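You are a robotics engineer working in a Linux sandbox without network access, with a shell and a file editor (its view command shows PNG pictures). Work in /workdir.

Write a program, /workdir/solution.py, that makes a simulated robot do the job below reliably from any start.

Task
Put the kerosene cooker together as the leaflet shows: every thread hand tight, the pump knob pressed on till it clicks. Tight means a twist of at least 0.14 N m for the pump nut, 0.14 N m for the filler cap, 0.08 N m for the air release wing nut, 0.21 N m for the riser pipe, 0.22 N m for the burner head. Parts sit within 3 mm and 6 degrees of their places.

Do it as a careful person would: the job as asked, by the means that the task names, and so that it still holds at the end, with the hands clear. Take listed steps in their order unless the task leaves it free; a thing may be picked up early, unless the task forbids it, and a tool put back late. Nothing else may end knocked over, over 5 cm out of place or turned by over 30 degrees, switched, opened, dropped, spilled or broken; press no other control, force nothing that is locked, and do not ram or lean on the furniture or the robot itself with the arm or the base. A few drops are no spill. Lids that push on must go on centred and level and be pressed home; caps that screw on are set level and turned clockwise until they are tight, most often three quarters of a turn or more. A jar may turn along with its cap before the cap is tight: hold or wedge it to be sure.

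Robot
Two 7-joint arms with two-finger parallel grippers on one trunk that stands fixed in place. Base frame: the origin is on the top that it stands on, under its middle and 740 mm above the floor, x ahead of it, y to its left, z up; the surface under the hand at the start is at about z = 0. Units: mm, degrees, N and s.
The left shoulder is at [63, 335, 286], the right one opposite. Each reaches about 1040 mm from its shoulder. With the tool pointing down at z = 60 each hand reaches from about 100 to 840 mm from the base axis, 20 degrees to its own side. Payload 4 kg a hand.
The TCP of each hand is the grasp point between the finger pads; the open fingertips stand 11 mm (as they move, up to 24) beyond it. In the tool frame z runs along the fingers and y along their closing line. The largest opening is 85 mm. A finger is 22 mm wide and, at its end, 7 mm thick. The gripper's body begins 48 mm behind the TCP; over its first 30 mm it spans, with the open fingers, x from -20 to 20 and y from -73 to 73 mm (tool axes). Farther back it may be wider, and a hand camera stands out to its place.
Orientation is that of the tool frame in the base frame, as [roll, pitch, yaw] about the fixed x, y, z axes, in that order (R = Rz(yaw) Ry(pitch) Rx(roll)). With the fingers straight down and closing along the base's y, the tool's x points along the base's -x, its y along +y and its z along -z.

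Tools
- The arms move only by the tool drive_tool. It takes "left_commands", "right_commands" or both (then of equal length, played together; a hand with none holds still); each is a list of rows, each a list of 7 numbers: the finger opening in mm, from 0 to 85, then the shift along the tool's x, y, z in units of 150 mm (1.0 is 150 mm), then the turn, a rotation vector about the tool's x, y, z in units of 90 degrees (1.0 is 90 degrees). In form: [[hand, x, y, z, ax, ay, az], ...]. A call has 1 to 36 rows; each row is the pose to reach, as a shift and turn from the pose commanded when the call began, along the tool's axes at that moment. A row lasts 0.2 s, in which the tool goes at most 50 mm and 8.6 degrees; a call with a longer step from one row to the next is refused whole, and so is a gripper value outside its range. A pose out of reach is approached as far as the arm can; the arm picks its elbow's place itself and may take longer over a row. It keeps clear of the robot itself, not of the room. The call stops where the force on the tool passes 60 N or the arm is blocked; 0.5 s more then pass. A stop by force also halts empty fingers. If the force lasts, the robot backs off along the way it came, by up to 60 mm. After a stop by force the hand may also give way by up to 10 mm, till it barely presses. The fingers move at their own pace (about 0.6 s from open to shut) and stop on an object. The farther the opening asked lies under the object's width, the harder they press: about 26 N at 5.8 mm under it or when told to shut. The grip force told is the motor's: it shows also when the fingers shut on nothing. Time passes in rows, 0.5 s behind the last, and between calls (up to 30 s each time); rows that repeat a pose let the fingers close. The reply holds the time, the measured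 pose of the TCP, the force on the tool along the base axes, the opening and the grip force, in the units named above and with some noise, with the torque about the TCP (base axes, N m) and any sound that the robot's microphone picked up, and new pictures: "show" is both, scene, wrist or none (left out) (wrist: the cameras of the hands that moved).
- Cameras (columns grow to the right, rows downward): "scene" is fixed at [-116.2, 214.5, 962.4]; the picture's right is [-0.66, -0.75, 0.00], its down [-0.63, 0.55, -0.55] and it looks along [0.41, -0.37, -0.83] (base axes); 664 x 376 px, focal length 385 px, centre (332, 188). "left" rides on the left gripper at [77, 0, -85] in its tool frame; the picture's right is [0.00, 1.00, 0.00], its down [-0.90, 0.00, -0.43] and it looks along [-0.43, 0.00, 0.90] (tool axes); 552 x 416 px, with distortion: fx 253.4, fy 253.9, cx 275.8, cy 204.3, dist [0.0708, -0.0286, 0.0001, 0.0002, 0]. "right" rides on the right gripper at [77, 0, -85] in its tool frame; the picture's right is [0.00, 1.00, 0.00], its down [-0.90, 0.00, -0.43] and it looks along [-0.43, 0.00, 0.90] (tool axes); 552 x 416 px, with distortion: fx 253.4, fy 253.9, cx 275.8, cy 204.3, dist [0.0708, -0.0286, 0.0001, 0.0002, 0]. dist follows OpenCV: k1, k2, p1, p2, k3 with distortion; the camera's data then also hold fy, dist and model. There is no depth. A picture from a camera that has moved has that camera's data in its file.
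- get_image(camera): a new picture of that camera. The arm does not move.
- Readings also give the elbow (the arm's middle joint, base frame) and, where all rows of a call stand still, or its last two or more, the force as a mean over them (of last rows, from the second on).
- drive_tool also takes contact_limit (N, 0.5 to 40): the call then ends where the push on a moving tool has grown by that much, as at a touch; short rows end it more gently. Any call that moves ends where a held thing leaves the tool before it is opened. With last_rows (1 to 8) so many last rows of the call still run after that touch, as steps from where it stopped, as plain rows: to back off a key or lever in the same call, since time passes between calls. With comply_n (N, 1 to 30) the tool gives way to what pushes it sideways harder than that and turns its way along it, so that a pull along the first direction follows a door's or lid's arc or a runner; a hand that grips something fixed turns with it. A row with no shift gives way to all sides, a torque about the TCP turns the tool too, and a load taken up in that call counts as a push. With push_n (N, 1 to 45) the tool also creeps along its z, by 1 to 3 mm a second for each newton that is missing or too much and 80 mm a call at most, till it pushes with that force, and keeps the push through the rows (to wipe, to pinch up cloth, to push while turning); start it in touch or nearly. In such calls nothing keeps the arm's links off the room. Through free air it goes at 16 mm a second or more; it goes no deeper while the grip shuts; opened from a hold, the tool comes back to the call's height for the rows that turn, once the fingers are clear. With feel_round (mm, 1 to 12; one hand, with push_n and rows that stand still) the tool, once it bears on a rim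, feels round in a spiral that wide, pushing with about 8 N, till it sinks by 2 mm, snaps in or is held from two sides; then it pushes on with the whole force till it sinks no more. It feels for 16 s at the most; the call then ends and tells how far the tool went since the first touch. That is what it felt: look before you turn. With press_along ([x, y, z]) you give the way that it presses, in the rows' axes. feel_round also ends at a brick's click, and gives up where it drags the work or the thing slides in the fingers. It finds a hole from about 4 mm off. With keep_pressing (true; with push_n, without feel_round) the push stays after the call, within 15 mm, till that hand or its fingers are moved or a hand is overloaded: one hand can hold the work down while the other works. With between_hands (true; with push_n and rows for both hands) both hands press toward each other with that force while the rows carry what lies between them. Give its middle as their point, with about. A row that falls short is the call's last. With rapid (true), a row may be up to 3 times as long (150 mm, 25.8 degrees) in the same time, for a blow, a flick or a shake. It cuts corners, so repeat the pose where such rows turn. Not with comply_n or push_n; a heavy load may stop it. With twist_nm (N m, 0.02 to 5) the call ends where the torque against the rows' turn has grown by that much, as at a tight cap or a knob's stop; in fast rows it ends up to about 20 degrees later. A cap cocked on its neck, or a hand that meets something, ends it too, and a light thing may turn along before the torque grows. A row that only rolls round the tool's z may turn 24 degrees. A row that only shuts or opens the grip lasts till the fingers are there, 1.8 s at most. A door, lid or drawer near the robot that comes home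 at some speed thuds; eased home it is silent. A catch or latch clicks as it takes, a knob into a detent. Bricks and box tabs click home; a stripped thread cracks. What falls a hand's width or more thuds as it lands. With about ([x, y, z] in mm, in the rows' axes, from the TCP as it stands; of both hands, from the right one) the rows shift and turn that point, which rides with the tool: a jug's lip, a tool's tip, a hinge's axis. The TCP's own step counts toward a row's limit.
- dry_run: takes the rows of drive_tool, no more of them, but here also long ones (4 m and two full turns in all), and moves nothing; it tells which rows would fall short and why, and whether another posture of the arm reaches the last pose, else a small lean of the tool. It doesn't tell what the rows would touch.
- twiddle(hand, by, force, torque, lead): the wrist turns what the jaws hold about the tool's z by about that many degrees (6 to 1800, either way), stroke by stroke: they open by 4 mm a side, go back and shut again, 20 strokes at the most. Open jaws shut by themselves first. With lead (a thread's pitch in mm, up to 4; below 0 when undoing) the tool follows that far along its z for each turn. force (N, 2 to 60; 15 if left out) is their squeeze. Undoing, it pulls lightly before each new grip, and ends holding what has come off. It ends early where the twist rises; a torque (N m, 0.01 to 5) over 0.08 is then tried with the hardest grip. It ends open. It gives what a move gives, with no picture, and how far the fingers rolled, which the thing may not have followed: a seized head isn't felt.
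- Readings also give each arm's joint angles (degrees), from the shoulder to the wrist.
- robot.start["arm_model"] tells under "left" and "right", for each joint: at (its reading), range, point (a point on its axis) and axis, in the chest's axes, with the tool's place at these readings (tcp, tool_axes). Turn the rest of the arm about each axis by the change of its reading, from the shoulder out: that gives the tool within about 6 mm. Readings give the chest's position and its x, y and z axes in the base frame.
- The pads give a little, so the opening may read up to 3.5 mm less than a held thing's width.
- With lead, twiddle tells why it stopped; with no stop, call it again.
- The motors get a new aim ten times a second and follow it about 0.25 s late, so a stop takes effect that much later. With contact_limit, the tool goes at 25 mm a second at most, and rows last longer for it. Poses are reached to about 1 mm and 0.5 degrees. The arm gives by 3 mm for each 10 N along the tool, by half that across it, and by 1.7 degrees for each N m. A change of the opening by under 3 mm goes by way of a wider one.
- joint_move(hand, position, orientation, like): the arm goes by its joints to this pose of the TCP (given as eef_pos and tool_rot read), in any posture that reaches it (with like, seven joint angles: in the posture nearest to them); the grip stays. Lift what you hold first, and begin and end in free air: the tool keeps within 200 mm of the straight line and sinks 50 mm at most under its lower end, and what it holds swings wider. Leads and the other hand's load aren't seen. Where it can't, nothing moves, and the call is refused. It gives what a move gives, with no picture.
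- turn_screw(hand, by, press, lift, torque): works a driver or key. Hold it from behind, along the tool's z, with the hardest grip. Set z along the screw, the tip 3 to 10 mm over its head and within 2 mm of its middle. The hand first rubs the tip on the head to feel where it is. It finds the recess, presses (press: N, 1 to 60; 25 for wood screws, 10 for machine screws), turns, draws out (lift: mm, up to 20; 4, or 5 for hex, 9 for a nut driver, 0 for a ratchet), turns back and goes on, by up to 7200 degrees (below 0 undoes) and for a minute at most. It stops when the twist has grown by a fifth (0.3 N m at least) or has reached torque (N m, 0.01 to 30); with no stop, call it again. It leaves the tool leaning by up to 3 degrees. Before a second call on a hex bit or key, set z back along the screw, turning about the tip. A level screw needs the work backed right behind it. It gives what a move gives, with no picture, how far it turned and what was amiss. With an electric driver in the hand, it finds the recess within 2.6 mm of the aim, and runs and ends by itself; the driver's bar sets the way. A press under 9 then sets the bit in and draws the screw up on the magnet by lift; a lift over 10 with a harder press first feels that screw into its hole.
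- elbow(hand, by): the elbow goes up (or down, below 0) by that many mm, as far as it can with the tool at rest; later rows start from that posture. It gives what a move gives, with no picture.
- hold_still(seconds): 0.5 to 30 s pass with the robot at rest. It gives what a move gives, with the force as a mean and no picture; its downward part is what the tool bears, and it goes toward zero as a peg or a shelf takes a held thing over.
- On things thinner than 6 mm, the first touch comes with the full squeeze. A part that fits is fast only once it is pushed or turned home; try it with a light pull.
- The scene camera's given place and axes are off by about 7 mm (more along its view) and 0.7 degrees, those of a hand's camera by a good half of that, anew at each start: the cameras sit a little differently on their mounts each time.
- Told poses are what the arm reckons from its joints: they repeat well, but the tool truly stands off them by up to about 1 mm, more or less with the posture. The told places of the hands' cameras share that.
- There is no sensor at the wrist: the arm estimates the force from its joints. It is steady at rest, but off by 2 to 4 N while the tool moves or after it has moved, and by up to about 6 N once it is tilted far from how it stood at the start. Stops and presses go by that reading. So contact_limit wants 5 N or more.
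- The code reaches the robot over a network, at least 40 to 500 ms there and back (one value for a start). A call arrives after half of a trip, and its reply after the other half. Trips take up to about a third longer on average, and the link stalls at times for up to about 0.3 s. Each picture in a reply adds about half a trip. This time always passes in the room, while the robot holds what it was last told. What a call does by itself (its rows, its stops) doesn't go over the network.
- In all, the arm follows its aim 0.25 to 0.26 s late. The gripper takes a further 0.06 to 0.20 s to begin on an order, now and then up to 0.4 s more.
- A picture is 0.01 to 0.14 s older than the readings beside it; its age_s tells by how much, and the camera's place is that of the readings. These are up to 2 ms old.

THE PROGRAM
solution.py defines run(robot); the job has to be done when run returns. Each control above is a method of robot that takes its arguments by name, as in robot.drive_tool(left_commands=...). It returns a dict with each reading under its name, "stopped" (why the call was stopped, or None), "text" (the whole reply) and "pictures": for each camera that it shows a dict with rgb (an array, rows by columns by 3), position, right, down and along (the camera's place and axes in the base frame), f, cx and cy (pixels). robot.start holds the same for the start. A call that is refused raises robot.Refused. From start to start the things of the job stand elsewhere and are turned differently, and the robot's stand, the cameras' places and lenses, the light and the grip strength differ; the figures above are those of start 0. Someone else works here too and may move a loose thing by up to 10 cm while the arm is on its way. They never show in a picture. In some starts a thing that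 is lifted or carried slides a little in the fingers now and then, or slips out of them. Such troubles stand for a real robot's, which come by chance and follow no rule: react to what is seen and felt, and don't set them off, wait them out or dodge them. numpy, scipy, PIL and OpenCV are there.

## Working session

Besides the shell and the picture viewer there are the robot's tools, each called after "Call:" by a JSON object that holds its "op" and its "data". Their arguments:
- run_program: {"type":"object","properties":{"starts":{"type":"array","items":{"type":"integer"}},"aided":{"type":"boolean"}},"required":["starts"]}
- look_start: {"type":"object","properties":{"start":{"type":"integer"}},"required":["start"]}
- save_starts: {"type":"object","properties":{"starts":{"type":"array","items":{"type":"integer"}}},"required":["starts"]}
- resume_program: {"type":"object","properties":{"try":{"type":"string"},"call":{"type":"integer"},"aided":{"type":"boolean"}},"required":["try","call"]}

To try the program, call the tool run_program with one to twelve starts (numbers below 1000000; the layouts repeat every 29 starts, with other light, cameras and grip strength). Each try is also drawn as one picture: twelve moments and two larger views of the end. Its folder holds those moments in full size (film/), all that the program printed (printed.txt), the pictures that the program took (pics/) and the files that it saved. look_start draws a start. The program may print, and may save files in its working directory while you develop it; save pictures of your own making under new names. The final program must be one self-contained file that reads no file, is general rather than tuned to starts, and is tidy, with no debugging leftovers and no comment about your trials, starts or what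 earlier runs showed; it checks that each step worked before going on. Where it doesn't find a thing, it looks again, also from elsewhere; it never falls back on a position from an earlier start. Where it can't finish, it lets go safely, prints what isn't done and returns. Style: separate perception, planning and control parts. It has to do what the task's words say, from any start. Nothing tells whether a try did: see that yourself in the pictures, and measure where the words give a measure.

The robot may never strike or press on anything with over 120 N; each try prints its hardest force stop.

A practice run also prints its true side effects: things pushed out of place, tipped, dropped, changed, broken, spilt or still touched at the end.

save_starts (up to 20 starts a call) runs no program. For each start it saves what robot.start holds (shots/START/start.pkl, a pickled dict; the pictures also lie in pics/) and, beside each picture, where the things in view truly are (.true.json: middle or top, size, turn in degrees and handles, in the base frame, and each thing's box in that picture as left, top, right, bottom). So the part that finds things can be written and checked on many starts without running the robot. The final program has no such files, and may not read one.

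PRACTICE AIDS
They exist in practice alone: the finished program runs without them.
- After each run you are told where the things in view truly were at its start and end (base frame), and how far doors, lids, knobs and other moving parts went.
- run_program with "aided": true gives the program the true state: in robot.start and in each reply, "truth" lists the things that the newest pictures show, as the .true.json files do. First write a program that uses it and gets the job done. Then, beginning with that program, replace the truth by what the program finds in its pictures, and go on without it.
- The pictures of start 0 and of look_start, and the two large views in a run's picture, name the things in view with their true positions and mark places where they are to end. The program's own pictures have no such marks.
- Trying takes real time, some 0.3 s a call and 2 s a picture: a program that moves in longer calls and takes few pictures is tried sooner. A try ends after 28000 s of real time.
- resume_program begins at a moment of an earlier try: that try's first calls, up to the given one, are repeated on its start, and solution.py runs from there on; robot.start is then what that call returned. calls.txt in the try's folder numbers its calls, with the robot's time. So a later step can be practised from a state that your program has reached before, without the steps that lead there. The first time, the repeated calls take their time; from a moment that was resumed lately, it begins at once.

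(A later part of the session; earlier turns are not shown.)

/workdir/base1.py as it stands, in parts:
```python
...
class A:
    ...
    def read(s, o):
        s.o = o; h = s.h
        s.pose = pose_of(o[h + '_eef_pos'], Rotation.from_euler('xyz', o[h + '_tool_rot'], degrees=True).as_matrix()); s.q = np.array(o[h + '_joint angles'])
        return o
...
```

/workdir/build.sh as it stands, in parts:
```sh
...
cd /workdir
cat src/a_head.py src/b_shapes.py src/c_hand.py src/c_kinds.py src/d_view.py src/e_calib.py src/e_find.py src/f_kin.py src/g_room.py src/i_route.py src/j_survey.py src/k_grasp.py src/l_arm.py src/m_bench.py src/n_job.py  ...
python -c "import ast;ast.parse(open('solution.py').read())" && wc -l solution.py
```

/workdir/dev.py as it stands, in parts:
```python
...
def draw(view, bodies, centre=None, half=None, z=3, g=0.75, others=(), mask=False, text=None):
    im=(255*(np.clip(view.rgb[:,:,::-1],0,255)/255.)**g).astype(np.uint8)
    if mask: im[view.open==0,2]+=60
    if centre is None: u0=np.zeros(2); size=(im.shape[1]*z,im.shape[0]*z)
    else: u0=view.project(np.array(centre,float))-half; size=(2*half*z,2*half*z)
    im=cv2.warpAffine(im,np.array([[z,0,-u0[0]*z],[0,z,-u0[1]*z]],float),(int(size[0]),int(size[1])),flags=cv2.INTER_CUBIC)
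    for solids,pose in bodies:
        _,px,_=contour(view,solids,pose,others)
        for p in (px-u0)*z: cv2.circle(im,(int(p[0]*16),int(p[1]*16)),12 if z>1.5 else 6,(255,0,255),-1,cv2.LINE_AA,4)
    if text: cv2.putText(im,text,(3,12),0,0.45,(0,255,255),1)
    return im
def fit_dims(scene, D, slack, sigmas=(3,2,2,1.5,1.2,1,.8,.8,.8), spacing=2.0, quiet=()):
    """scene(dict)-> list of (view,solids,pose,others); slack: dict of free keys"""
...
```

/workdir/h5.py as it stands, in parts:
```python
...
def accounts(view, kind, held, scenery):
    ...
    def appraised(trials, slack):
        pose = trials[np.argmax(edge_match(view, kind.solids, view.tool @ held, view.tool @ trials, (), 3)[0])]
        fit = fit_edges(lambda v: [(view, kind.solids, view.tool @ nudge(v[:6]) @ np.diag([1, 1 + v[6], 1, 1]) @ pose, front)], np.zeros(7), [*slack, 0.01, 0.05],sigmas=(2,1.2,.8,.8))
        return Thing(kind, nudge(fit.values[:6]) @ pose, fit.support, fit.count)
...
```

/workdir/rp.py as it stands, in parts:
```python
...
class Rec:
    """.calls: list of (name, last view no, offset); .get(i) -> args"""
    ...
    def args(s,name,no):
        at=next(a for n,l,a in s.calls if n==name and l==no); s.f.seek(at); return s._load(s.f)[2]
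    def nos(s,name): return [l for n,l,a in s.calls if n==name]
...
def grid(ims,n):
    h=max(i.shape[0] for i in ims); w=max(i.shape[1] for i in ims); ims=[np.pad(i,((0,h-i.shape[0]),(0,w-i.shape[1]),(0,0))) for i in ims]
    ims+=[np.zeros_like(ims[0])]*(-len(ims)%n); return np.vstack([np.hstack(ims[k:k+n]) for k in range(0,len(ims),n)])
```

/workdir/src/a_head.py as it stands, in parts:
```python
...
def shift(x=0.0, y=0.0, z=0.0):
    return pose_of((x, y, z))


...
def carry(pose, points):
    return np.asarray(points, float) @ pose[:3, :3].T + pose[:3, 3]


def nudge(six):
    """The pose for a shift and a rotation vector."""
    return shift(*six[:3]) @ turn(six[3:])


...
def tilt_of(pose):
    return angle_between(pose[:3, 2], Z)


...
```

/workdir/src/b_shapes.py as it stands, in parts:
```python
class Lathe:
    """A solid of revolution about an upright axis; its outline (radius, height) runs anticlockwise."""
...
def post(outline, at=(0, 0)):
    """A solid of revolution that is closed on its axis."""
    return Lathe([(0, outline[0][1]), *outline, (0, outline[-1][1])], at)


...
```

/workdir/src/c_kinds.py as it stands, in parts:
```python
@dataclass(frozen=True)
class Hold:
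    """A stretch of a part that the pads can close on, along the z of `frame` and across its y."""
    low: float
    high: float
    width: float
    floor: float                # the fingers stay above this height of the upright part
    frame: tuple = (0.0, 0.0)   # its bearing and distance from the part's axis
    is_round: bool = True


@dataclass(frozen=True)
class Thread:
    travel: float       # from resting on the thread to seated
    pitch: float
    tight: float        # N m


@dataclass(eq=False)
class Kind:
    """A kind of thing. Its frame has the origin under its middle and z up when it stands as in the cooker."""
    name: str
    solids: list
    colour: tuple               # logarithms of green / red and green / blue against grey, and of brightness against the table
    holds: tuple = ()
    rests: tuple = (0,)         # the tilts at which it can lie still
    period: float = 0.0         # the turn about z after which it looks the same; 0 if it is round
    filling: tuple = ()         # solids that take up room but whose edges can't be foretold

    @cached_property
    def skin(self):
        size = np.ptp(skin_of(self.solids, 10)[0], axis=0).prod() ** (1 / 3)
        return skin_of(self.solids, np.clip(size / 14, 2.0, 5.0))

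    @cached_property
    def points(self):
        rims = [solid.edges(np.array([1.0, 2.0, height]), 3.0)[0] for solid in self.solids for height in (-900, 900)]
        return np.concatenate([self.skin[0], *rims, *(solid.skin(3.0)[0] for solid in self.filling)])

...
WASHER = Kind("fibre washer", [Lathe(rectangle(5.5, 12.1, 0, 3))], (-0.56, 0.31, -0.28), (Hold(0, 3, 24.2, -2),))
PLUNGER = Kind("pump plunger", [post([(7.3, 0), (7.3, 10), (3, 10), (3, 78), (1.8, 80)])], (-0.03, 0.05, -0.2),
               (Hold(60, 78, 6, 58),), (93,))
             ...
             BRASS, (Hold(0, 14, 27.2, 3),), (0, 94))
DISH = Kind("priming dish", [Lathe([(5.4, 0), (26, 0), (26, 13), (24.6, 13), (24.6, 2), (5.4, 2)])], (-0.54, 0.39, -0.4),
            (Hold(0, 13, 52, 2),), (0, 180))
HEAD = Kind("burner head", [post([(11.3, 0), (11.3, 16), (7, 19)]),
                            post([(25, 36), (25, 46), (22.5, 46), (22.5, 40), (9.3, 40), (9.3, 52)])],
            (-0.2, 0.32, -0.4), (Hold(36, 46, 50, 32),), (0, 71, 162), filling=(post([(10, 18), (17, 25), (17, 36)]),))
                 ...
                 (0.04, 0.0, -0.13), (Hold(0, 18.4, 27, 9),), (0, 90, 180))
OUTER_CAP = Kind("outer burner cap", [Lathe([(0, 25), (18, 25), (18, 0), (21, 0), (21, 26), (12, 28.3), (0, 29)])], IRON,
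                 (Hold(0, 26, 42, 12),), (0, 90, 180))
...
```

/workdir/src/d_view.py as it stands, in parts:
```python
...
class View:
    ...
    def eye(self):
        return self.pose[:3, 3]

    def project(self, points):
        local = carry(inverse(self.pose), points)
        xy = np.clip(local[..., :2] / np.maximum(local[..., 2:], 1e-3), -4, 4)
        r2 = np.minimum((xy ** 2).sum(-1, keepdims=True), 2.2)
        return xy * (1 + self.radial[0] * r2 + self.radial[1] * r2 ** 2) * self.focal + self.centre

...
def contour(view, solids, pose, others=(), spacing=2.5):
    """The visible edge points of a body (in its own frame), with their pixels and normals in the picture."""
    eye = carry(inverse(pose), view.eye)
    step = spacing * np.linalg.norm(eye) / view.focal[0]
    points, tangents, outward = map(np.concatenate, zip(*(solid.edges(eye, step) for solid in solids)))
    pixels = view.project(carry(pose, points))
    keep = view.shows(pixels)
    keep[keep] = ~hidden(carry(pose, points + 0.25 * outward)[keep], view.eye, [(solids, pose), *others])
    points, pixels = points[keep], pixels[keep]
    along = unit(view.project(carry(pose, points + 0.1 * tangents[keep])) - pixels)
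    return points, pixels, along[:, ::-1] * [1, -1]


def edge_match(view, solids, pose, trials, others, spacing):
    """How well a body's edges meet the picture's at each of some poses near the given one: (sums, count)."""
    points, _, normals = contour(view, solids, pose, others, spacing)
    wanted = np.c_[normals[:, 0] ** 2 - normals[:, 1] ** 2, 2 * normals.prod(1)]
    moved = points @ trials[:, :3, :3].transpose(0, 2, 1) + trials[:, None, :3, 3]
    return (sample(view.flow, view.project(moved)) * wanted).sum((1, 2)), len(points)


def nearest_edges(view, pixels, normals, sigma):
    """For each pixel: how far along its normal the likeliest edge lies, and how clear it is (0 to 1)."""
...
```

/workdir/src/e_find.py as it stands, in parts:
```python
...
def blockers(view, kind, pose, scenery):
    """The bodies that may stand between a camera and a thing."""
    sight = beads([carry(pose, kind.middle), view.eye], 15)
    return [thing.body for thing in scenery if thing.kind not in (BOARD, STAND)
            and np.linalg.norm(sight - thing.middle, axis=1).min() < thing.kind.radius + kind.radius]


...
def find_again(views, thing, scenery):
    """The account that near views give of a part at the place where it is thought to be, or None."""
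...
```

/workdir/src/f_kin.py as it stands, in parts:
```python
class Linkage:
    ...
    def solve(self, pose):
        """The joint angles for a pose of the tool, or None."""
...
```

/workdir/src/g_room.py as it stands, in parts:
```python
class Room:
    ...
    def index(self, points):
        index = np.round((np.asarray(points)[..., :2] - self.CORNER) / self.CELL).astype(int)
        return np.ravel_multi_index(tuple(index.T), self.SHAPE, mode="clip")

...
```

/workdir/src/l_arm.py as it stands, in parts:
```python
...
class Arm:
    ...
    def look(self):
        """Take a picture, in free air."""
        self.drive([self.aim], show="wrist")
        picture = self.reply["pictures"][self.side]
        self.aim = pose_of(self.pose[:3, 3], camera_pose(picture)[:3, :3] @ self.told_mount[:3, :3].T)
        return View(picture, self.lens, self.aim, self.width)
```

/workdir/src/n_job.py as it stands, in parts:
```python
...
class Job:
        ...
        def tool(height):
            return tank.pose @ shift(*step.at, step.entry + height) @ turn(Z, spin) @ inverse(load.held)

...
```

View /workdir/tmp/a.png

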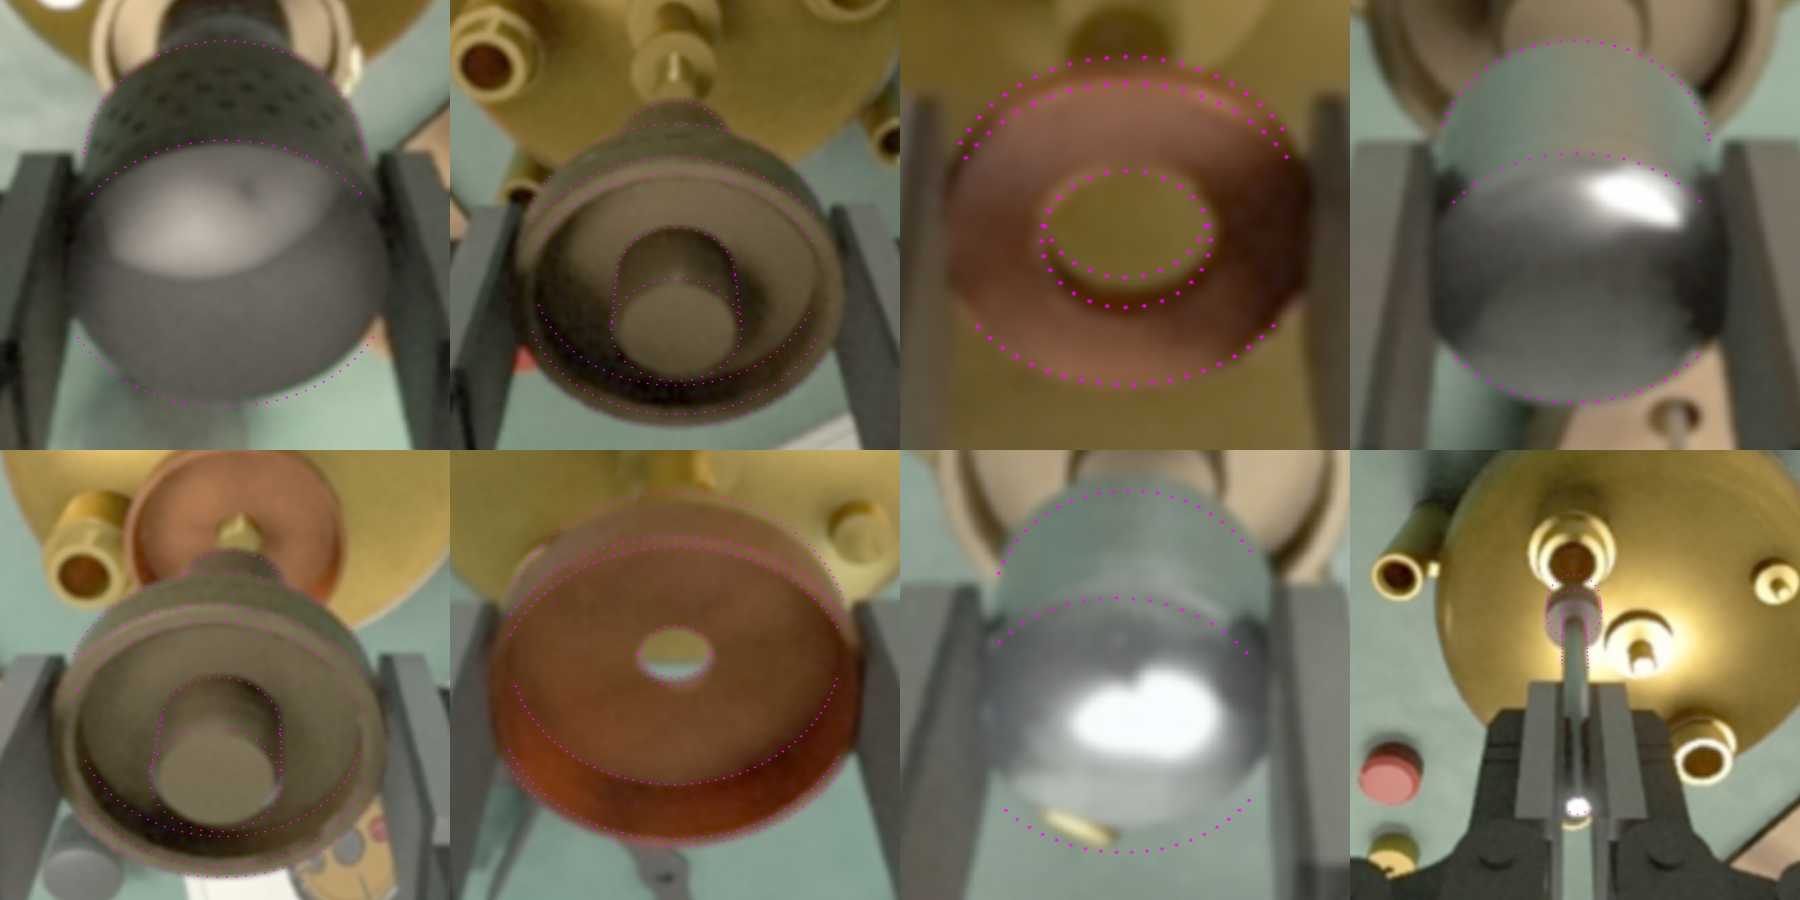

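```bash
cd /workdir; cat > h7.py <<'EOF'
exec(open('rp.py').read())
def gather(kind,runs):
    out=[]
    for run in runs:
        R=Rec(run)
        for no in R.nos('find_again'):
            views,thing,sc=R.args('find_again',no)
            if thing.kind is kind and len(views)==2:
                r=find_again(views,thing,sc)
                if tilt_of(r.pose)<1 and r.quality>.45: out.append([(v,r.pose,blockers(v,kind,r.pose,sc)) for v in views])
        for no in R.nos('find_in_hand'):
            view,k,held,sc=R.args('find_in_hand',no)
            if k is kind and abs(held[1,3])<1e-6: out.append([(view,view.tool@held,[])])
    return out
def go(kind,make,D,slack,runs):
    G=gather(kind,runs); print(kind.name,len(G))
    for i in range(len(G)):
        for a,s in zip('xyz',(.4,.4,.25)): D[f'_{a}{i}']=0.; slack[f'_{a}{i}']=s
    def scene(d): S=make(d); return [(v,S,shift(d[f'_x{i}'],d[f'_y{i}'],d[f'_z{i}'])@P,o) for i,g in enumerate(G) for v,P,o in g]
    d=fit_dims(scene,D,slack); print([(round(d[f'_x{i}'],1),round(d[f'_y{i}'],1),round(d[f'_z{i}'],1)) for i in range(len(G))])
    for v,S,P,o in scene(d)[-3:]:
        c=carry(P,kind.middle); half=int(1.25*kind.radius*253/np.linalg.norm(v.eye-c)); ims.append(cv2.resize(draw(v,[(S,P)],c,half,z=5,g=0.55),(400,400)))
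ims=[]
go(OUTER_CAP,lambda d:[Lathe([(0,25),(18,25),(18,0),(d['r0'],0),(d['r1'],d['h1']),(12,d['h2']),(0,29)])],dict(r0=21,r1=21,h1=26,h2=28.3),dict(r0=1,r1=1,h1=2),['018_start0'])
go(HEAD,lambda d:[post([(d['a'],0),(d['a'],d['ha']),(7,19)]),post([(d['r0'],d['h0']),(d['r1'],d['h1']),(d['r2'],d['h1']),(d['r2'],d['h2']),(d['r3'],d['h2']),(d['r3'],d['h3'])])],dict(a=11.3,ha=16,r0=25,h0=36,r1=25,h1=46,r2=22.5,h2=40,r3=9.3,h3=52),dict(a=.5,r0=1,h0=2,r1=.5,h1=1,r2=1,h2=1,r3=.5,h3=.3),['018_start0','018_start9'])
go(DISH,lambda d:[Lathe([(d['a'],0),(d['r0'],0),(d['r1'],d['h']),(d['r2'],d['h']),(d['r3'],d['f']),(d['a'],d['f'])])],dict(a=5.4,r0=24.5,r1=26,h=13,r2=24.6,r3=23.5,f=2),dict(a=.5,r0=2,r1=.5,h=.4,r2=1,r3=2,f=1),['018_start9'])
go(PLUNGER,lambda d:[post([(d['r0'],0),(d['r1'],d['h']),(d['r'],d['h']),(d['r'],78),(1.8,80)])],dict(r0=7.3,r1=7.3,h=10,r=3),dict(r0=1,r1=1,h=2,r=.5),['018_start14'])
cv2.imwrite('tmp/a.png',grid(ims,4))
EOF
python h7.py
```

```text
outer burner cap 2
support 0.78 {'r0': 20.96, 'r1': 20.13, 'h1': 25.64}
[(np.float64(-0.1), np.float64(-0.2), np.float64(-0.1)), (np.float64(0.2), np.float64(-0.0), np.float64(0.0))]
burner head 5
support 0.65 {'a': 11.68, 'r0': 24.64, 'h0': 35.47, 'r1': 24.8, 'h1': 46.18, 'r2': 22.29, 'h2': 38.98, 'r3': 9.09, 'h3': 52.3}
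[(np.float64(0.1), np.float64(0.1), np.float64(0.0)), (np.float64(0.2), np.float64(0.1), np.float64(0.0)), (np.float64(0.1), np.float64(-0.0), np.float64(0.0)), (np.float64(-0.3), np.float64(0.1), np.float64(0.0)), (np.float64(-0.1), np.float64(0.2), np.float64(0.1))]
priming dish 2
support 0.61 {'a': 5.66, 'r0': 25.07, 'r1': 26.08, 'h': 12.69, 'r2': 24.48, 'r3': 23.64, 'f': 2.85}
[(np.float64(-0.2), np.float64(0.0), np.float64(-0.0)), (np.float64(-0.1), np.float64(0.1), np.float64(0.1))]
pump plunger 2
support 0.76 {'r0': 6.6, 'r1': 7.58, 'h': 9.07, 'r': 2.92}
[(np.float64(0.0), np.float64(0.0), np.float64(0.0)), (np.float64(-0.0), np.float64(-0.0), np.float64(0.0))]
```

View /workdir/tmp/a.png

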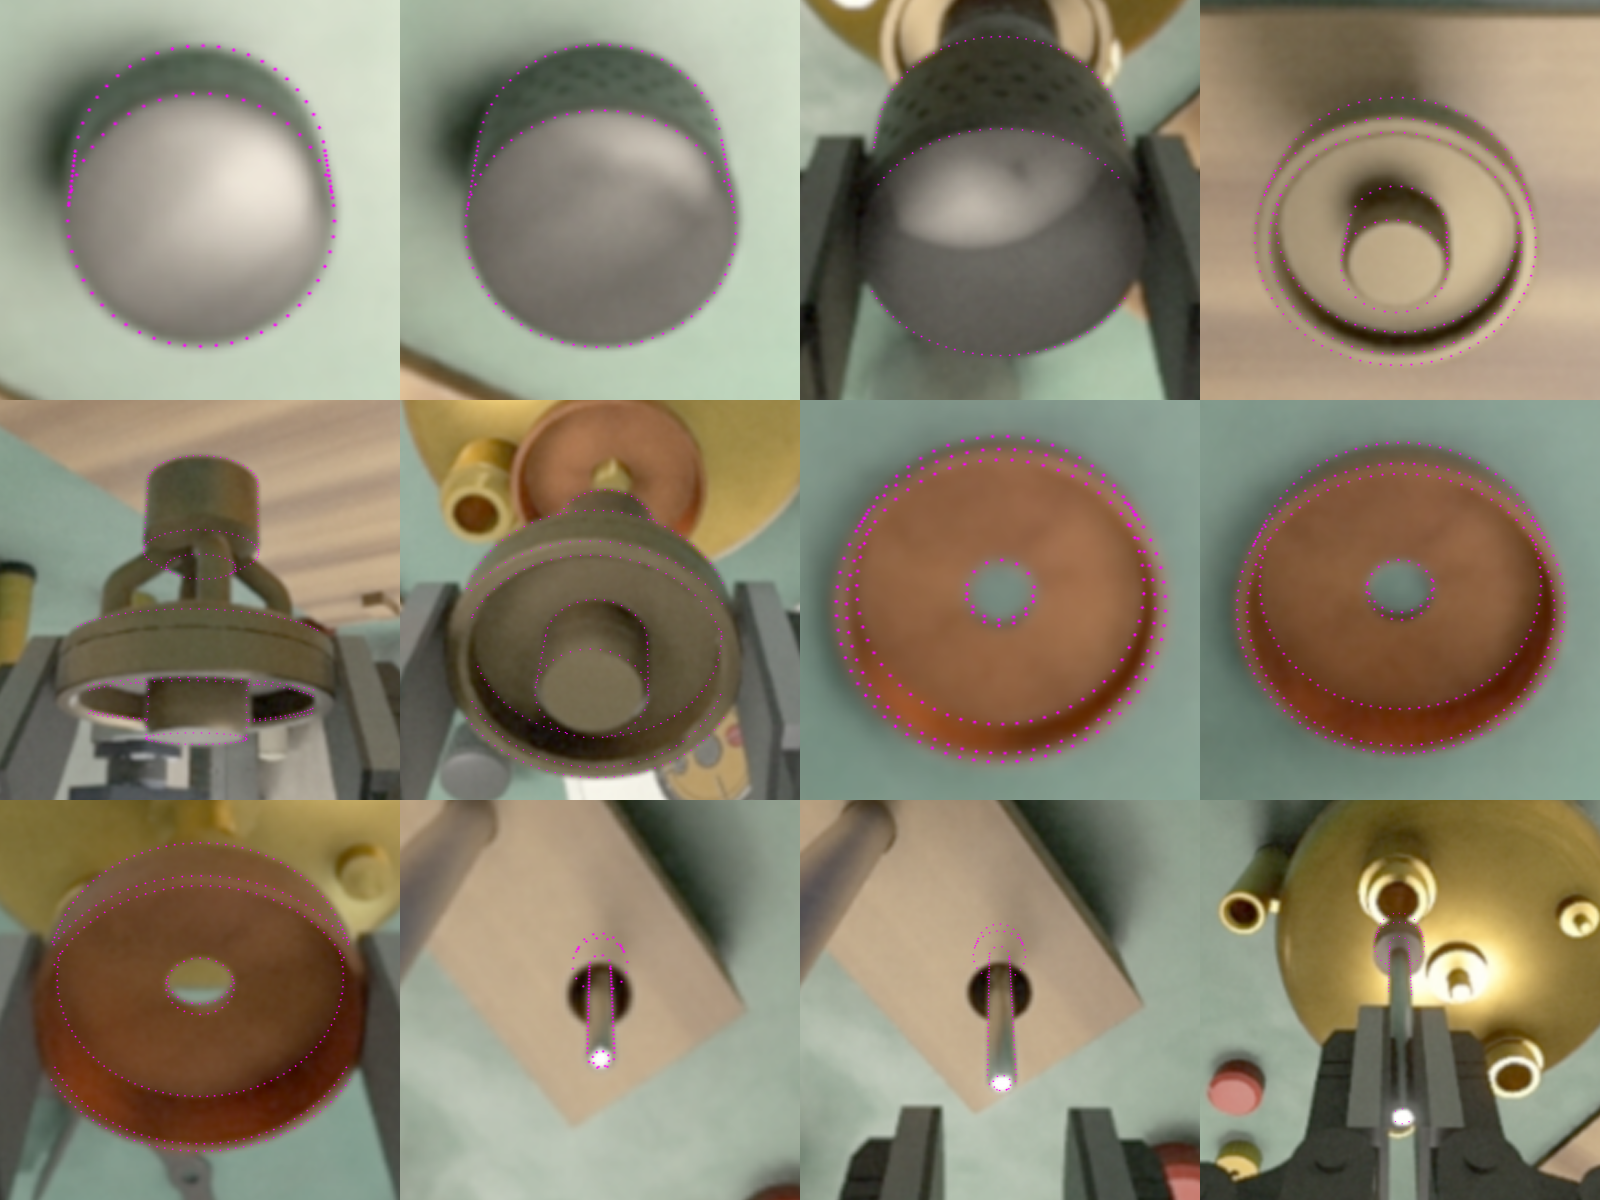

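```bash
cd /workdir; grep -n "contour(" src/*.py dev.py; python - <<'EOF'
import re
def sub(f,a,b,n=1):
    s=open(f).read(); assert s.count(a)>=1,(f,a); open(f,'w').write(s.replace(a,b) if n==0 else s.replace(a,b,n))
k='src/c_kinds.py'
sub(k,'post([(7.3, 0), (7.3, 10), (3, 10), (3, 78), (1.8, 80)])','post([(6.8, 0), (7.4, 9.3), (3, 9.3), (3, 78), (1.8, 80)])')
sub(k,'Lathe([(5.4, 0), (26, 0), (26, 13), (24.6, 13), (24.6, 2), (5.4, 2)])','Lathe([(5.6, 0), (25, 0), (26, 12.7), (24.5, 12.7), (23.6, 2.7), (5.6, 2.7)])')
sub(k,'post([(11.3, 0), (11.3, 16), (7, 19)])','post([(11.6, 0), (11.6, 16), (7, 19)])')
sub(k,'post([(25, 36), (25, 46), (22.5, 46), (22.5, 40), (9.3, 40), (9.3, 52)])','post([(24.8, 35.6), (24.8, 46.2), (22.3, 46.2), (22.3, 39), (9.1, 39), (9.1, 52.2)])')
sub(k,'(21, 0), (21, 26), (12, 28.3)','(21, 0), (20.2, 25.6), (12, 28.3)')
v='src/d_view.py'
sub(v,'''    """The visible edge points of a body (in its own frame), with their pixels and normals in the picture."""''','''    """A body's visible edge points and outward directions (in its own frame), and their pixels and normals in the picture."""''')
sub(v,'return points, pixels, along[:, ::-1] * [1, -1]','return points, outward[keep], pixels, along[:, ::-1] * [1, -1]')
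sub(v,'points, _, normals = contour(view, solids, pose, others, spacing)','points, _, _, normals = contour(view, solids, pose, others, spacing)')
s=open(v).read(); i=s.index('@dataclass\nclass Fit'); s=s[:i]+'''@dataclass
class Fit:
    values: np.ndarray
    support: float      # the share of the model's edges that the pictures confirm
    count: int


def fit_edges(scene, start, slack, sigmas=(3, 2, 1.2, 0.8, 0.8), spacing=2.5, swell=0.01):
    """Adjust some values until the edges of bodies meet those in the pictures.

    scene(values) lists (view, solids, their pose, bodies in front); slack tells how far each value
    is expected to be from its start, and swell how much thicker or thinner the bodies may look."""
    start, slack = np.append(start, 0.0), np.append(slack, swell)
    values = start.copy()
    miss = clarity = np.zeros(0)
    for sigma in sigmas:
        found = []
        for view, solids, pose, others in scene(values[:-1]):
            points, outward, pixels, normals = contour(view, solids, pose, others, spacing)
            offset, clear = nearest_edges(view, pixels, normals, sigma)
            found.append((points, outward, normals, (pixels * normals).sum(1) + offset, clear))

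        def misses(trial):
            return np.concatenate([(view.project(carry(pose, points + trial[-1] * outward)) * normals).sum(1) - goal
                                   for (view, _, pose, _), (points, outward, normals, goal, _) in zip(scene(trial[:-1]), found)])

        clarity, miss = np.concatenate([entry[-1] for entry in found]), misses(values)
        jacobian = np.array([(misses(values + 0.01 * e) - miss) / 0.01 for e in np.eye(len(values))]).T
        for _ in range(4):
            weight = clarity / (1 + (miss / (0.6 * sigma)) ** 2) ** 2
            info = jacobian.T @ (weight[:, None] * jacobian) + np.diag(slack ** -2.0)
            step = -np.linalg.solve(info, jacobian.T @ (weight * miss) + (values - start) / slack ** 2)
            values, miss = values + step, miss + jacobian @ step
    support = float(np.mean(clarity * np.exp(-0.5 * (miss / 0.8) ** 2))) if len(miss) else 0.0
    return Fit(values[:-1], support, len(miss))


'''
open(v,'w').write(s)
sub('dev.py','_,px,_=contour','_,_,px,_=contour')
sub('h5.py',"view.tool @ nudge(v[:6]) @ np.diag([1, 1 + v[6], 1, 1]) @ pose, front)], np.zeros(7), [*slack, 0.01, 0.05],sigmas=(2,1.2,.8,.8))","view.tool @ nudge(v) @ pose, front)], np.zeros(6), [*slack, 0.01],sigmas=(2,1.2,.8,.8),swell=0.3)")
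EOF
grep -n "spread" src/*.py; python h5.py 018_start3 018_start0 018_start9 018_start14 018_start18 018_start4| cut -c1-150
```

```text
src/d_view.py:123:def contour(view, solids, pose, others=(), spacing=2.5):
src/d_view.py:138:    points, _, normals = contour(view, solids, pose, others, spacing)
src/d_view.py:178:            points, pixels, normals = contour(view, solids, pose, others, spacing)
dev.py:12:        _,px,_=contour(view,solids,pose,others)
src/b_shapes.py:43:        """Points spread evenly over the surface, with their normals."""
018_start3
  42 oker leg true (-0.4 -0.5) 0 q0.74 (-0.0 -0.1) r 0.0 | q0.74 ( 0.0 -1.2) r 0.0 | q0.67 (-4.9  0.9) r-1.5 n135
  43 oker leg true ( 0.6 -0.5) 0 q0.72 (-0.0 -0.1) r 0.0 | q0.72 (-0.0 -1.3) r 0.0 | q0.66 (-3.8 -1.0) r-2.2 n136
  44 oker leg true (-0.2  0.3) 1 q0.73 (-0.0 -0.0) r 0.0 | q0.74 (-0.0 -1.2) r 0.0 | q0.68 (-4.9  0.9) r-1.4 n137
  45 oker leg true (-0.1  0.1) 1 q0.74 (-0.0 -0.0) r 0.0 | q0.75 (-0.0 -1.2) r 0.0 | q0.69 (-4.7  0.9) r-1.3 n136
  49 oker leg true ( 0.1 -0.1) 1 q0.63 (-0.0  0.0) r-0.0 | q0.67 (-0.0 -1.6) r-0.0 | q0.70 (-8.8 -2.3) r-5.5 n135
  50 oker leg true (-0.2 -1.0) 0 q0.61 ( 0.0  0.0) r 0.0 | q0.65 (-0.0 -1.6) r 0.0 | q0.68 (-8.4 -2.3) r-5.3 n135
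  51 oker leg true ( 0.0 -0.3) 0 q0.64 (-0.0 -0.0) r 0.0 | q0.69 (-0.0 -1.4) r-0.0 | q0.68 (-9.6 -2.4) r-6.2 n135
  52 oker leg true ( 0.1 -0.2) 1 q0.71 ( 0.0  0.0) r-0.0 | q0.73 (-0.0 -1.3) r-0.0 | q0.58 (-8.4 -1.0) r-4.8 n134
  53 oker leg true ( 0.3 -2.5) 1 q0.67 (-0.0  0.0) r-0.0 | q0.68 (-0.0 -3.6) r-0.0 | q0.65 (-5.8 -1.7) r-2.3 n136
  54 oker leg true (-0.3 -2.5) 1 q0.72 (-0.0  0.0) r-0.0 | q0.75 ( 0.0 -3.6) r-0.0 | q0.73 (-5.4 -2.7) r-2.8 n132
  55 oker leg true (-0.7 -7.7) 0 q0.67 (-0.1 -0.0) r-0.0 | q0.70 ( 0.0 -7.6) r-0.0 | q0.70 (-5.0 -2.0) r 0.7 n132
  56 oker leg true (-1.6 -7.4) 0 q0.66 (-0.1 -0.0) r-0.0 | q0.71 ( 0.0 -7.7) r-0.0 | q0.59 (-6.5 13.6) r-6.7 n136
  57 oker leg true (-1.7 -9.8) 1 q0.77 (-0.0  0.0) r-0.0 | q0.76 ( 0.0 -10.6) r-0.0 | q0.74 (-6.9 14.0) r-1.5 n131
  60 oker leg true ( 1.6 -0.2) 1 q0.68 (-0.1 -0.1) r-0.0 | q0.71 (-0.0 -0.8) r-0.0 | q0.69 (-6.6 -2.2) r-4.8 n136
  61 oker leg true ( 0.8 -0.7) 0 q0.68 (-0.1 -0.1) r 0.0 | q0.70 (-0.0 -0.8) r 0.0 | q0.69 (-7.8 -2.5) r-5.5 n134
  62 oker leg true ( 1.3 -1.0) 0 q0.70 (-0.1 -0.0) r-0.0 | q0.71 (-0.0 -0.7) r-0.0 | q0.66 (-7.8 -1.1) r-5.1 n135
  63 oker leg true ( 0.9 -0.8) 0 q0.71 (-0.0 -0.0) r 0.0 | q0.73 ( 0.0 -0.6) r 0.0 | q0.65 (-7.3 -3.3) r-6.0 n134
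  64 oker leg true ( 0.3 -3.0) 0 q0.66 (-0.0 -0.0) r 0.0 | q0.67 ( 0.0 -2.6) r 0.0 | q0.67 (-2.1 -1.9) r-0.8 n135
  65 oker leg true ( 0.6 -2.5) 0 q0.70 (-0.0 -0.0) r-0.0 | q0.71 ( 0.0 -2.5) r 0.0 | q0.61 (-6.5 -4.1) r-4.8 n134
  66 oker leg true (-0.7 -5.1) 1 q0.70 (-0.0  0.0) r-0.0 | q0.73 ( 0.0 -4.2) r-0.0 | q0.73 (-4.2 -4.8) r-3.2 n137
  67 oker leg true (-0.4 -4.5) 1 q0.69 (-0.0  0.0) r-0.0 | q0.71 (-0.0 -4.2) r-0.0 | q0.71 (-4.3 -4.8) r-3.2 n134
  68 oker leg true (-2.6 -4.8) 3 q0.65 (-0.1 -0.0) r-0.0 | q0.68 (-0.0 -2.9) r-0.0 | q0.78 (-6.4  0.1) r-1.9 n136
018_start0
  27 e washer true (-0.6 -0.6) 1 q0.50 (-0.1 -0.1) r-0.0 | q0.57 (-0.0 -0.8) r 0.0 | q0.47 (-8.9 11.3) r-19.9 n104
  28 e washer true (-0.1 -0.2) 1 q0.53 (-0.1 -0.1) r-0.0 | q0.60 (-0.0 -0.8) r-0.0 | q0.59 (-5.5  6.7) r-12.4 n104
  33 ser pipe true ( 0.8 -1.7) 93 q0.69 ( 0.0  0.0) r 0.0 | q0.68 ( 0.0  0.1) r 0.0 | q0.69 ( 0.1 -0.1) r 0.6 n234
  36 ser pipe true ( 0.8 -1.8) 1 q0.53 (-0.4 -0.3) r-0.0 | q0.51 (-1.3  0.5) r 0.0 | q0.56 ( 0.1 -1.4) r 0.6 n176
  39 ser pipe true (-0.3  0.1) 0 q0.66 (-0.0 -0.1) r 0.0 | q0.65 ( 0.0 -0.1) r 0.0 | q0.66 (-0.1 -0.0) r 0.4 n215
  40 ser pipe true (-0.0  0.6) 0 q0.68 (-0.1 -0.1) r 0.0 | q0.68 (-0.0 -0.1) r 0.0 | q0.68 (-0.2  0.1) r 0.3 n214
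  63 ner head true      -      None q0.61 (-0.1 -0.1) r 0.0 | q0.61 (-0.0 -0.3) r 0.0 | q0.59 (-0.4  0.3) r 0.3 n298
  64 ner head true      -      None q0.60 (-0.1 -0.2) r 0.0 | q0.60 (-0.0 -0.3) r 0.0 | q0.58 (-0.6  0.5) r 0.2 n298
  68 rner cap true ( 1.2 -0.4) 0 q0.69 (-0.0 -0.0) r 0.0 | q0.69 ( 0.0 -0.1) r 0.0 | q0.69 ( 0.1 -0.2) r 0.2 n68
  69 rner cap true ( 1.0  0.3) 0 q0.73 (-0.0 -0.0) r 0.0 | q0.73 ( 0.0 -0.1) r 0.0 | q0.74 ( 0.1 -0.2) r 0.2 n68
  73 rner cap true ( 1.0  0.1) 0 q0.76 ( 0.0  0.0) r 0.0 | q0.76 ( 0.0  0.1) r 0.0 | q0.76 ( 0.0  0.0) r 0.0 n112
  74 rner cap true ( 0.8  0.2) 2 q0.72 ( 0.0  0.0) r 0.0 | q0.72 ( 0.0  0.0) r 0.0 | q0.72 ( 0.1 -0.0) r 0.1 n113
  75 rner cap true ( 0.7 -0.3) 4 q0.66 ( 0.3  0.2) r 0.0 | q0.66 ( 0.1  0.7) r 0.0 | q0.78 (-0.2 -0.2) r 5.8 n112
  76 rner cap true ( 0.3  0.1) 4 q0.61 ( 0.3  0.2) r 0.0 | q0.61 ( 0.1  0.7) r 0.0 | q0.72 (-0.2 -0.2) r 5.8 n112
  77 rner cap true ( 0.3 -1.6) 0 q0.58 (-0.6 -0.5) r-0.0 | q0.63 (-0.0 -1.6) r 0.0 | q0.79 (-0.1 -1.8) r 2.1 n112
  78 rner cap true ( 0.8 -1.7) 2 q0.54 (-0.5 -0.5) r-0.0 | q0.56 (-0.1 -1.6) r 0.0 | q0.75 (-0.1 -1.8) r 2.1 n111
018_start9
  26 e washer true (-0.1  0.2) 2 q0.61 ( 0.0  0.0) r 0.0 | q0.60 (-0.1  0.3) r-0.0 | q0.54 (-7.7 11.8) r-20.0 n95
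  27 e washer true ( 0.4 -0.2) 2 q0.61 ( 0.1  0.1) r 0.0 | q0.60 (-0.0  0.4) r-0.0 | q0.57 (-3.4  5.5) r-12.5 n95
  31 ser pipe true (-0.3  1.1) 0 q0.72 ( 0.4  0.4) r-0.0 | q0.72 (-0.0  1.1) r 0.0 | q0.73 (-0.1  1.2) r 0.2 n206
  32 ser pipe true (-0.2  1.0) 0 q0.73 ( 0.4  0.4) r-0.0 | q0.72 (-0.0  1.1) r 0.0 | q0.74 (-0.1  1.2) r 0.3 n207
  36 ing dish true ( 0.6 -0.7) 1 q0.52 (-0.1 -0.2) r-0.0 | q0.52 ( 0.0 -0.4) r-0.0 | q0.53 (-0.1 -0.2) r-0.1 n330
  37 ing dish true ( 0.5 -0.6) 1 q0.49 (-0.1 -0.1) r-0.0 | q0.49 ( 0.0 -0.3) r-0.0 | q0.49 (-0.0 -0.3) r-0.1 n331
  43 ner head true      -      None q0.50 (-0.1  0.0) r-0.0 | q0.47 ( 0.3  0.2) r-0.0 | q0.55 (-1.1  1.5) r-1.8 n343
  46 ner head true      -      None q0.56 ( 0.1  0.0) r 0.0 | q0.55 ( 0.0  0.1) r-0.0 | q0.56 (-0.9  2.4) r 0.5 n309
  47 ner head true      -      None q0.54 ( 0.1  0.0) r 0.0 | q0.54 ( 0.1  0.2) r-0.0 | q0.55 (-0.9  2.3) r 0.6 n309
  54 rner cap true ( 0.6  2.8) 1 q0.25 ( 0.1  0.1) r 0.0 | q0.66 ( 0.0  3.3) r 0.0 | q0.66 (-1.9  5.7) r 5.0 n61
  55 rner cap true ( 0.3  2.8) 4 q0.25 ( 0.1  0.1) r 0.0 | q0.76 ( 0.2  2.8) r 0.0 | q0.70 (-0.8  4.0) r 2.7 n61
  56 rner cap true ( 0.1  3.0) 4 q0.31 ( 0.1  0.1) r 0.0 | q0.76 ( 0.2  2.8) r 0.0 | q0.76 ( 0.0  3.1) r 0.0 n61
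018_start14
  25  plunger true (-0.6 -0.1) 1 q0.62 ( 0.0 -0.0) r 0.0 | q0.79 (-0.1 -6.2) r-0.0 | q0.75 (-2.0 -0.2) r-2.6 n89
  26  plunger true (-0.5 -0.3) 2 q0.69 (-0.0 -0.0) r-0.0 | q0.70 ( 0.0 -0.5) r 0.0 | q0.67 (-1.5  4.0) r 3.1 n88
  50 ump knob true (-0.2  0.3) 0 q0.68 (-0.2 -0.1) r-0.0 | q0.70 ( 0.0 -0.6) r-0.0 | q0.72 (-1.0  0.7) r-0.7 n111
  51 ump knob true (-0.5 -0.3) 0 q0.70 (-0.2 -0.2) r-0.0 | q0.71 ( 0.0 -0.5) r-0.0 | q0.71 (-1.0  0.7) r-0.5 n111
  55 ller cap true (-0.8  0.4) 0 q0.72 ( 0.1  0.1) r-0.0 | q0.72 (-0.0  0.2) r-0.0 | q0.72 (-0.1  0.4) r-0.3 n150
  56 ller cap true (-0.7  0.1) 0 q0.68 ( 0.1  0.1) r 0.0 | q0.69 ( 0.0  0.3) r 0.0 | q0.69 ( 0.0  0.3) r 0.0 n150
  60 e washer true (-0.2 -0.5) 0 q0.68 ( 0.0  0.0) r 0.0 | q0.69 (-0.0  0.2) r-0.0 | q0.60 (-5.4  8.4) r-12.5 n94
  61 e washer true (-0.3  0.1) 0 q0.67 ( 0.1  0.1) r 0.0 | q0.64 (-0.0  0.5) r-0.0 | q0.63 (-4.7  7.4) r-12.5 n95
  65 ser pipe true ( 0.1  0.6) 0 q0.71 ( 0.1  0.0) r 0.0 | q0.71 ( 0.3 -0.3) r 0.0 | q0.76 ( 1.0 -1.0) r 0.2 n91
  68 ser pipe true (-0.0 -0.2) 0 q0.63 (-0.1 -0.1) r 0.0 | q0.64 ( 0.0 -0.2) r 0.0 | q0.65 (-0.8  0.7) r 0.4 n198
  69 ser pipe true (-0.3 -0.4) 0 q0.65 (-0.1 -0.1) r 0.0 | q0.65 (-0.0 -0.2) r 0.0 | q0.66 (-0.2  0.1) r 0.2 n198
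018_start18
  24 ller cap true ( 0.5 -1.2) 0 q0.80 ( 0.0  0.1) r-0.0 | q0.80 (-0.0  0.1) r-0.0 | q0.82 (-1.1  1.8) r-0.4 n133
  27 ller cap true ( 0.4 -0.6) 0 q0.78 (-0.1  0.0) r-0.0 | q0.78 (-0.0 -0.0) r-0.0 | q0.78 (-1.5  2.2) r-1.7 n135
  28 ller cap true (-0.1 -0.5) 0 q0.77 (-0.1  0.0) r-0.0 | q0.77 (-0.0 -0.0) r-0.0 | q0.76 (-1.5  2.1) r-1.6 n136
  32 oker leg true ( 1.0  2.3) 1 q0.69 ( 0.1  0.1) r 0.0 | q0.69 ( 0.0  0.6) r 0.0 | q0.67 ( 0.2 -0.9) r-0.9 n137
  33 oker leg true ( 0.0  1.8) 0 q0.67 ( 0.1  0.0) r 0.0 | q0.67 ( 0.0  0.7) r 0.0 | q0.65 (-2.7  1.3) r-1.5 n137
  37 oker leg true (-0.7 -0.2) 0 q0.81 (-0.1 -0.0) r-0.0 | q0.86 (-0.1 -1.7) r-0.0 | q0.85 (-6.0  4.8) r 0.0 n138
  38 oker leg true (-0.6  0.3) 1 q0.78 ( 0.0  0.0) r 0.0 | q0.80 ( 0.0 -1.1) r 0.0 | q0.85 (-4.8  0.3) r-2.2 n138
  39 oker leg true (-1.4 -0.4) 1 q0.80 (-0.1  0.0) r-0.0 | q0.83 (-0.1 -1.4) r-0.0 | q0.85 (-5.0  1.3) r-1.7 n138
  40 oker leg true (-1.1  0.4) 1 q0.77 (-0.0  0.0) r-0.0 | q0.80 (-0.0 -1.1) r-0.0 | q0.86 (-5.8  1.2) r-2.3 n138
  41 oker leg true (-0.8 -2.1) 1 q0.81 (-0.0 -0.0) r 0.0 | q0.82 ( 0.0 -2.8) r-0.0 | q0.84 (-5.2  1.0) r-0.9 n137
  42 oker leg true (-0.9 -2.3) 1 q0.79 (-0.0 -0.0) r-0.0 | q0.80 (-0.0 -2.4) r-0.0 | q0.85 (-5.5 -1.0) r-2.6 n137
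  43 oker leg true (-2.0 -3.0) 0 q0.78 (-0.1 -0.0) r-0.0 | q0.80 ( 0.0 -3.5) r-0.0 | q0.84 (-6.0  1.2) r-0.9 n138
  44 oker leg true (-1.7 -2.8) 0 q0.75 (-0.0  0.0) r-0.0 | q0.81 ( 0.0 -3.2) r-0.0 | q0.86 (-5.4 -3.0) r-3.3 n138
  45 oker leg true (-1.7 -3.3) 0 q0.76 (-0.0  0.0) r-0.0 | q0.76 ( 0.0 -3.8) r-0.0 | q0.82 (-5.1 -0.0) r-0.7 n137
  48 oker leg true ( 0.2 -0.6) 0 q0.85 (-0.0 -0.0) r 0.0 | q0.86 (-0.0 -0.7) r 0.0 | q0.85 (-3.9  3.8) r 0.1 n135
  49 oker leg true ( 0.7 -0.2) 1 q0.81 (-0.0 -0.0) r 0.0 | q0.81 (-0.0 -0.1) r 0.0 | q0.85 (-3.6  0.3) r-2.1 n135
  50 oker leg true ( 0.4  2.4) 1 q0.77 (-0.0 -0.0) r 0.0 | q0.83 (-0.1  2.4) r-0.0 | q0.84 (-3.8  4.1) r-1.5 n135
  51 oker leg true ( 0.7  2.6) 1 q0.75 (-0.0 -0.0) r-0.0 | q0.80 (-0.1  2.4) r-0.0 | q0.83 (-4.7  4.0) r-2.2 n135
  55 oker leg true ( 0.9 -0.3) 0 q0.82 (-0.0  0.0) r-0.0 | q0.82 (-0.0  0.1) r-0.0 | q0.84 (-4.0  5.7) r 1.4 n141
  56 oker leg true ( 0.9 -0.7) 0 q0.83 (-0.1  0.0) r-0.0 | q0.83 (-0.1 -0.1) r-0.0 | q0.82 (-8.1  3.8) r-3.3 n141
  60 oker leg true ( 1.2  0.6) 0 q0.77 (-0.0  0.0) r-0.0 | q0.79 (-0.0  0.5) r-0.0 | q0.72 (-5.8 -2.1) r-5.2 n135
  61 oker leg true ( 0.6  0.5) 0 q0.78 (-0.0  0.0) r-0.0 | q0.77 (-0.1  0.5) r-0.0 | q0.68 (-5.6 -2.1) r-5.0 n136
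  65  support true ( 0.8  1.8) 1 q0.63 ( 0.6  0.8) r-0.5 | q0.62 ( 0.5  0.9) r-0.5 | q0.66 ( 0.6  1.1) r-0.9 n1113
  66  support true (-0.1  2.1) 0 q0.63 ( 0.6  0.8) r-0.5 | q0.63 ( 0.5  0.9) r-0.5 | q0.66 ( 0.5  1.1) r-0.9 n1114
018_start4
  29 oker leg true ( 0.7  0.1) 0 q0.81 (-0.0 -0.1) r 0.0 | q0.81 ( 0.0 -0.1) r 0.0 | q0.81 (-3.5  5.8) r 1.6 n140
  30 oker leg true ( 0.6 -0.1) 1 q0.78 (-0.1 -0.1) r-0.0 | q0.77 (-0.0 -0.4) r-0.0 | q0.82 (-6.5  1.7) r-3.3 n140
  34 oker leg true ( 2.1  0.3) 0 q0.85 ( 0.1  0.1) r-0.0 | q0.85 (-0.0  0.6) r 0.0 | q0.86 (-4.8  3.2) r-1.5 n134
  35 oker leg true ( 2.2  0.0) 1 q0.82 ( 0.1  0.0) r 0.0 | q0.84 (-0.0  0.7) r 0.0 | q0.86 (-4.8  2.1) r-2.2 n134
  36 oker leg true ( 2.1 -0.4) 1 q0.83 (-0.1  0.0) r-0.0 | q0.84 (-0.1  0.9) r-0.0 | q0.85 (-4.5  2.1) r-2.1 n134
  37 oker leg true ( 1.1 -0.3) 1 q0.79 (-0.1 -0.0) r-0.0 | q0.79 (-0.1  1.1) r-0.0 | q0.86 (-4.8  1.1) r-3.1 n134
  38 oker leg true ( 0.5 -1.4) 0 q0.80 (-0.0  0.0) r-0.0 | q0.79 (-0.1  0.5) r-0.0 | q0.84 (-4.5  2.0) r-1.9 n134
  39 oker leg true ( 0.1 -0.7) 1 q0.77 ( 0.0  0.0) r-0.0 | q0.77 (-0.1  0.3) r-0.0 | q0.84 (-6.8  1.2) r-3.9 n134
  40 oker leg true (-0.1 -1.7) 1 q0.80 (-0.1 -0.1) r-0.0 | q0.82 (-0.1 -0.5) r-0.0 | q0.84 (-5.6  0.7) r-2.6 n134
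  41 oker leg true (-0.4 -2.0) 1 q0.74 (-0.1 -0.0) r-0.0 | q0.76 (-0.1 -0.6) r-0.0 | q0.81 (-6.1  4.2) r-1.0 n134
  42 oker leg true (-0.2 -3.5) 0 q0.74 (-0.1 -0.0) r-0.0 | q0.77 (-0.0 -1.0) r-0.0 | q0.81 (-3.3  1.1) r-0.9 n133
  49 oker leg true ( 2.0 -1.2) 89 q0.83 (-0.1  0.0) r-0.0 | q0.91 (-0.1 -1.3) r-0.0 | q0.93 (-0.3  3.0) r-2.7 n149
  54 oker leg true ( 1.1 -0.3) 0 q0.69 (-0.0 -0.0) r-0.0 | q0.70 ( 0.0  0.7) r-0.0 | q0.65 (-2.9  4.1) r 0.5 n128
  55 oker leg true ( 1.2  0.3) 0 q0.68 ( 0.1  0.1) r 0.0 | q0.69 ( 0.0  0.4) r-0.0 | q0.64 (-5.5  0.0) r-3.3 n129
  59 oker leg true ( 1.2 -0.5) 0 q0.72 ( 0.0  0.0) r 0.0 | q0.72 ( 0.0  0.0) r 0.0 | q0.75 (-3.6  5.8) r 1.6 n139
  60 oker leg true ( 0.7 -0.7) 0 q0.72 ( 0.0 -0.0) r 0.0 | q0.72 ( 0.0 -0.1) r 0.0 | q0.74 (-6.5  6.2) r-0.5 n139
  64  support true ( 1.8 -0.1) 0 q0.57 ( 0.8  0.1) r 0.0 | q0.51 ( 0.4  0.4) r 0.0 | q0.63 ( 1.3 -0.5) r-0.5 n625
  65  support true ( 1.3  0.5) 0 q0.58 ( 0.9  0.1) r 0.0 | q0.51 ( 0.5  0.6) r 0.1 | q0.63 ( 1.3 -0.4) r-0.6 n625
```

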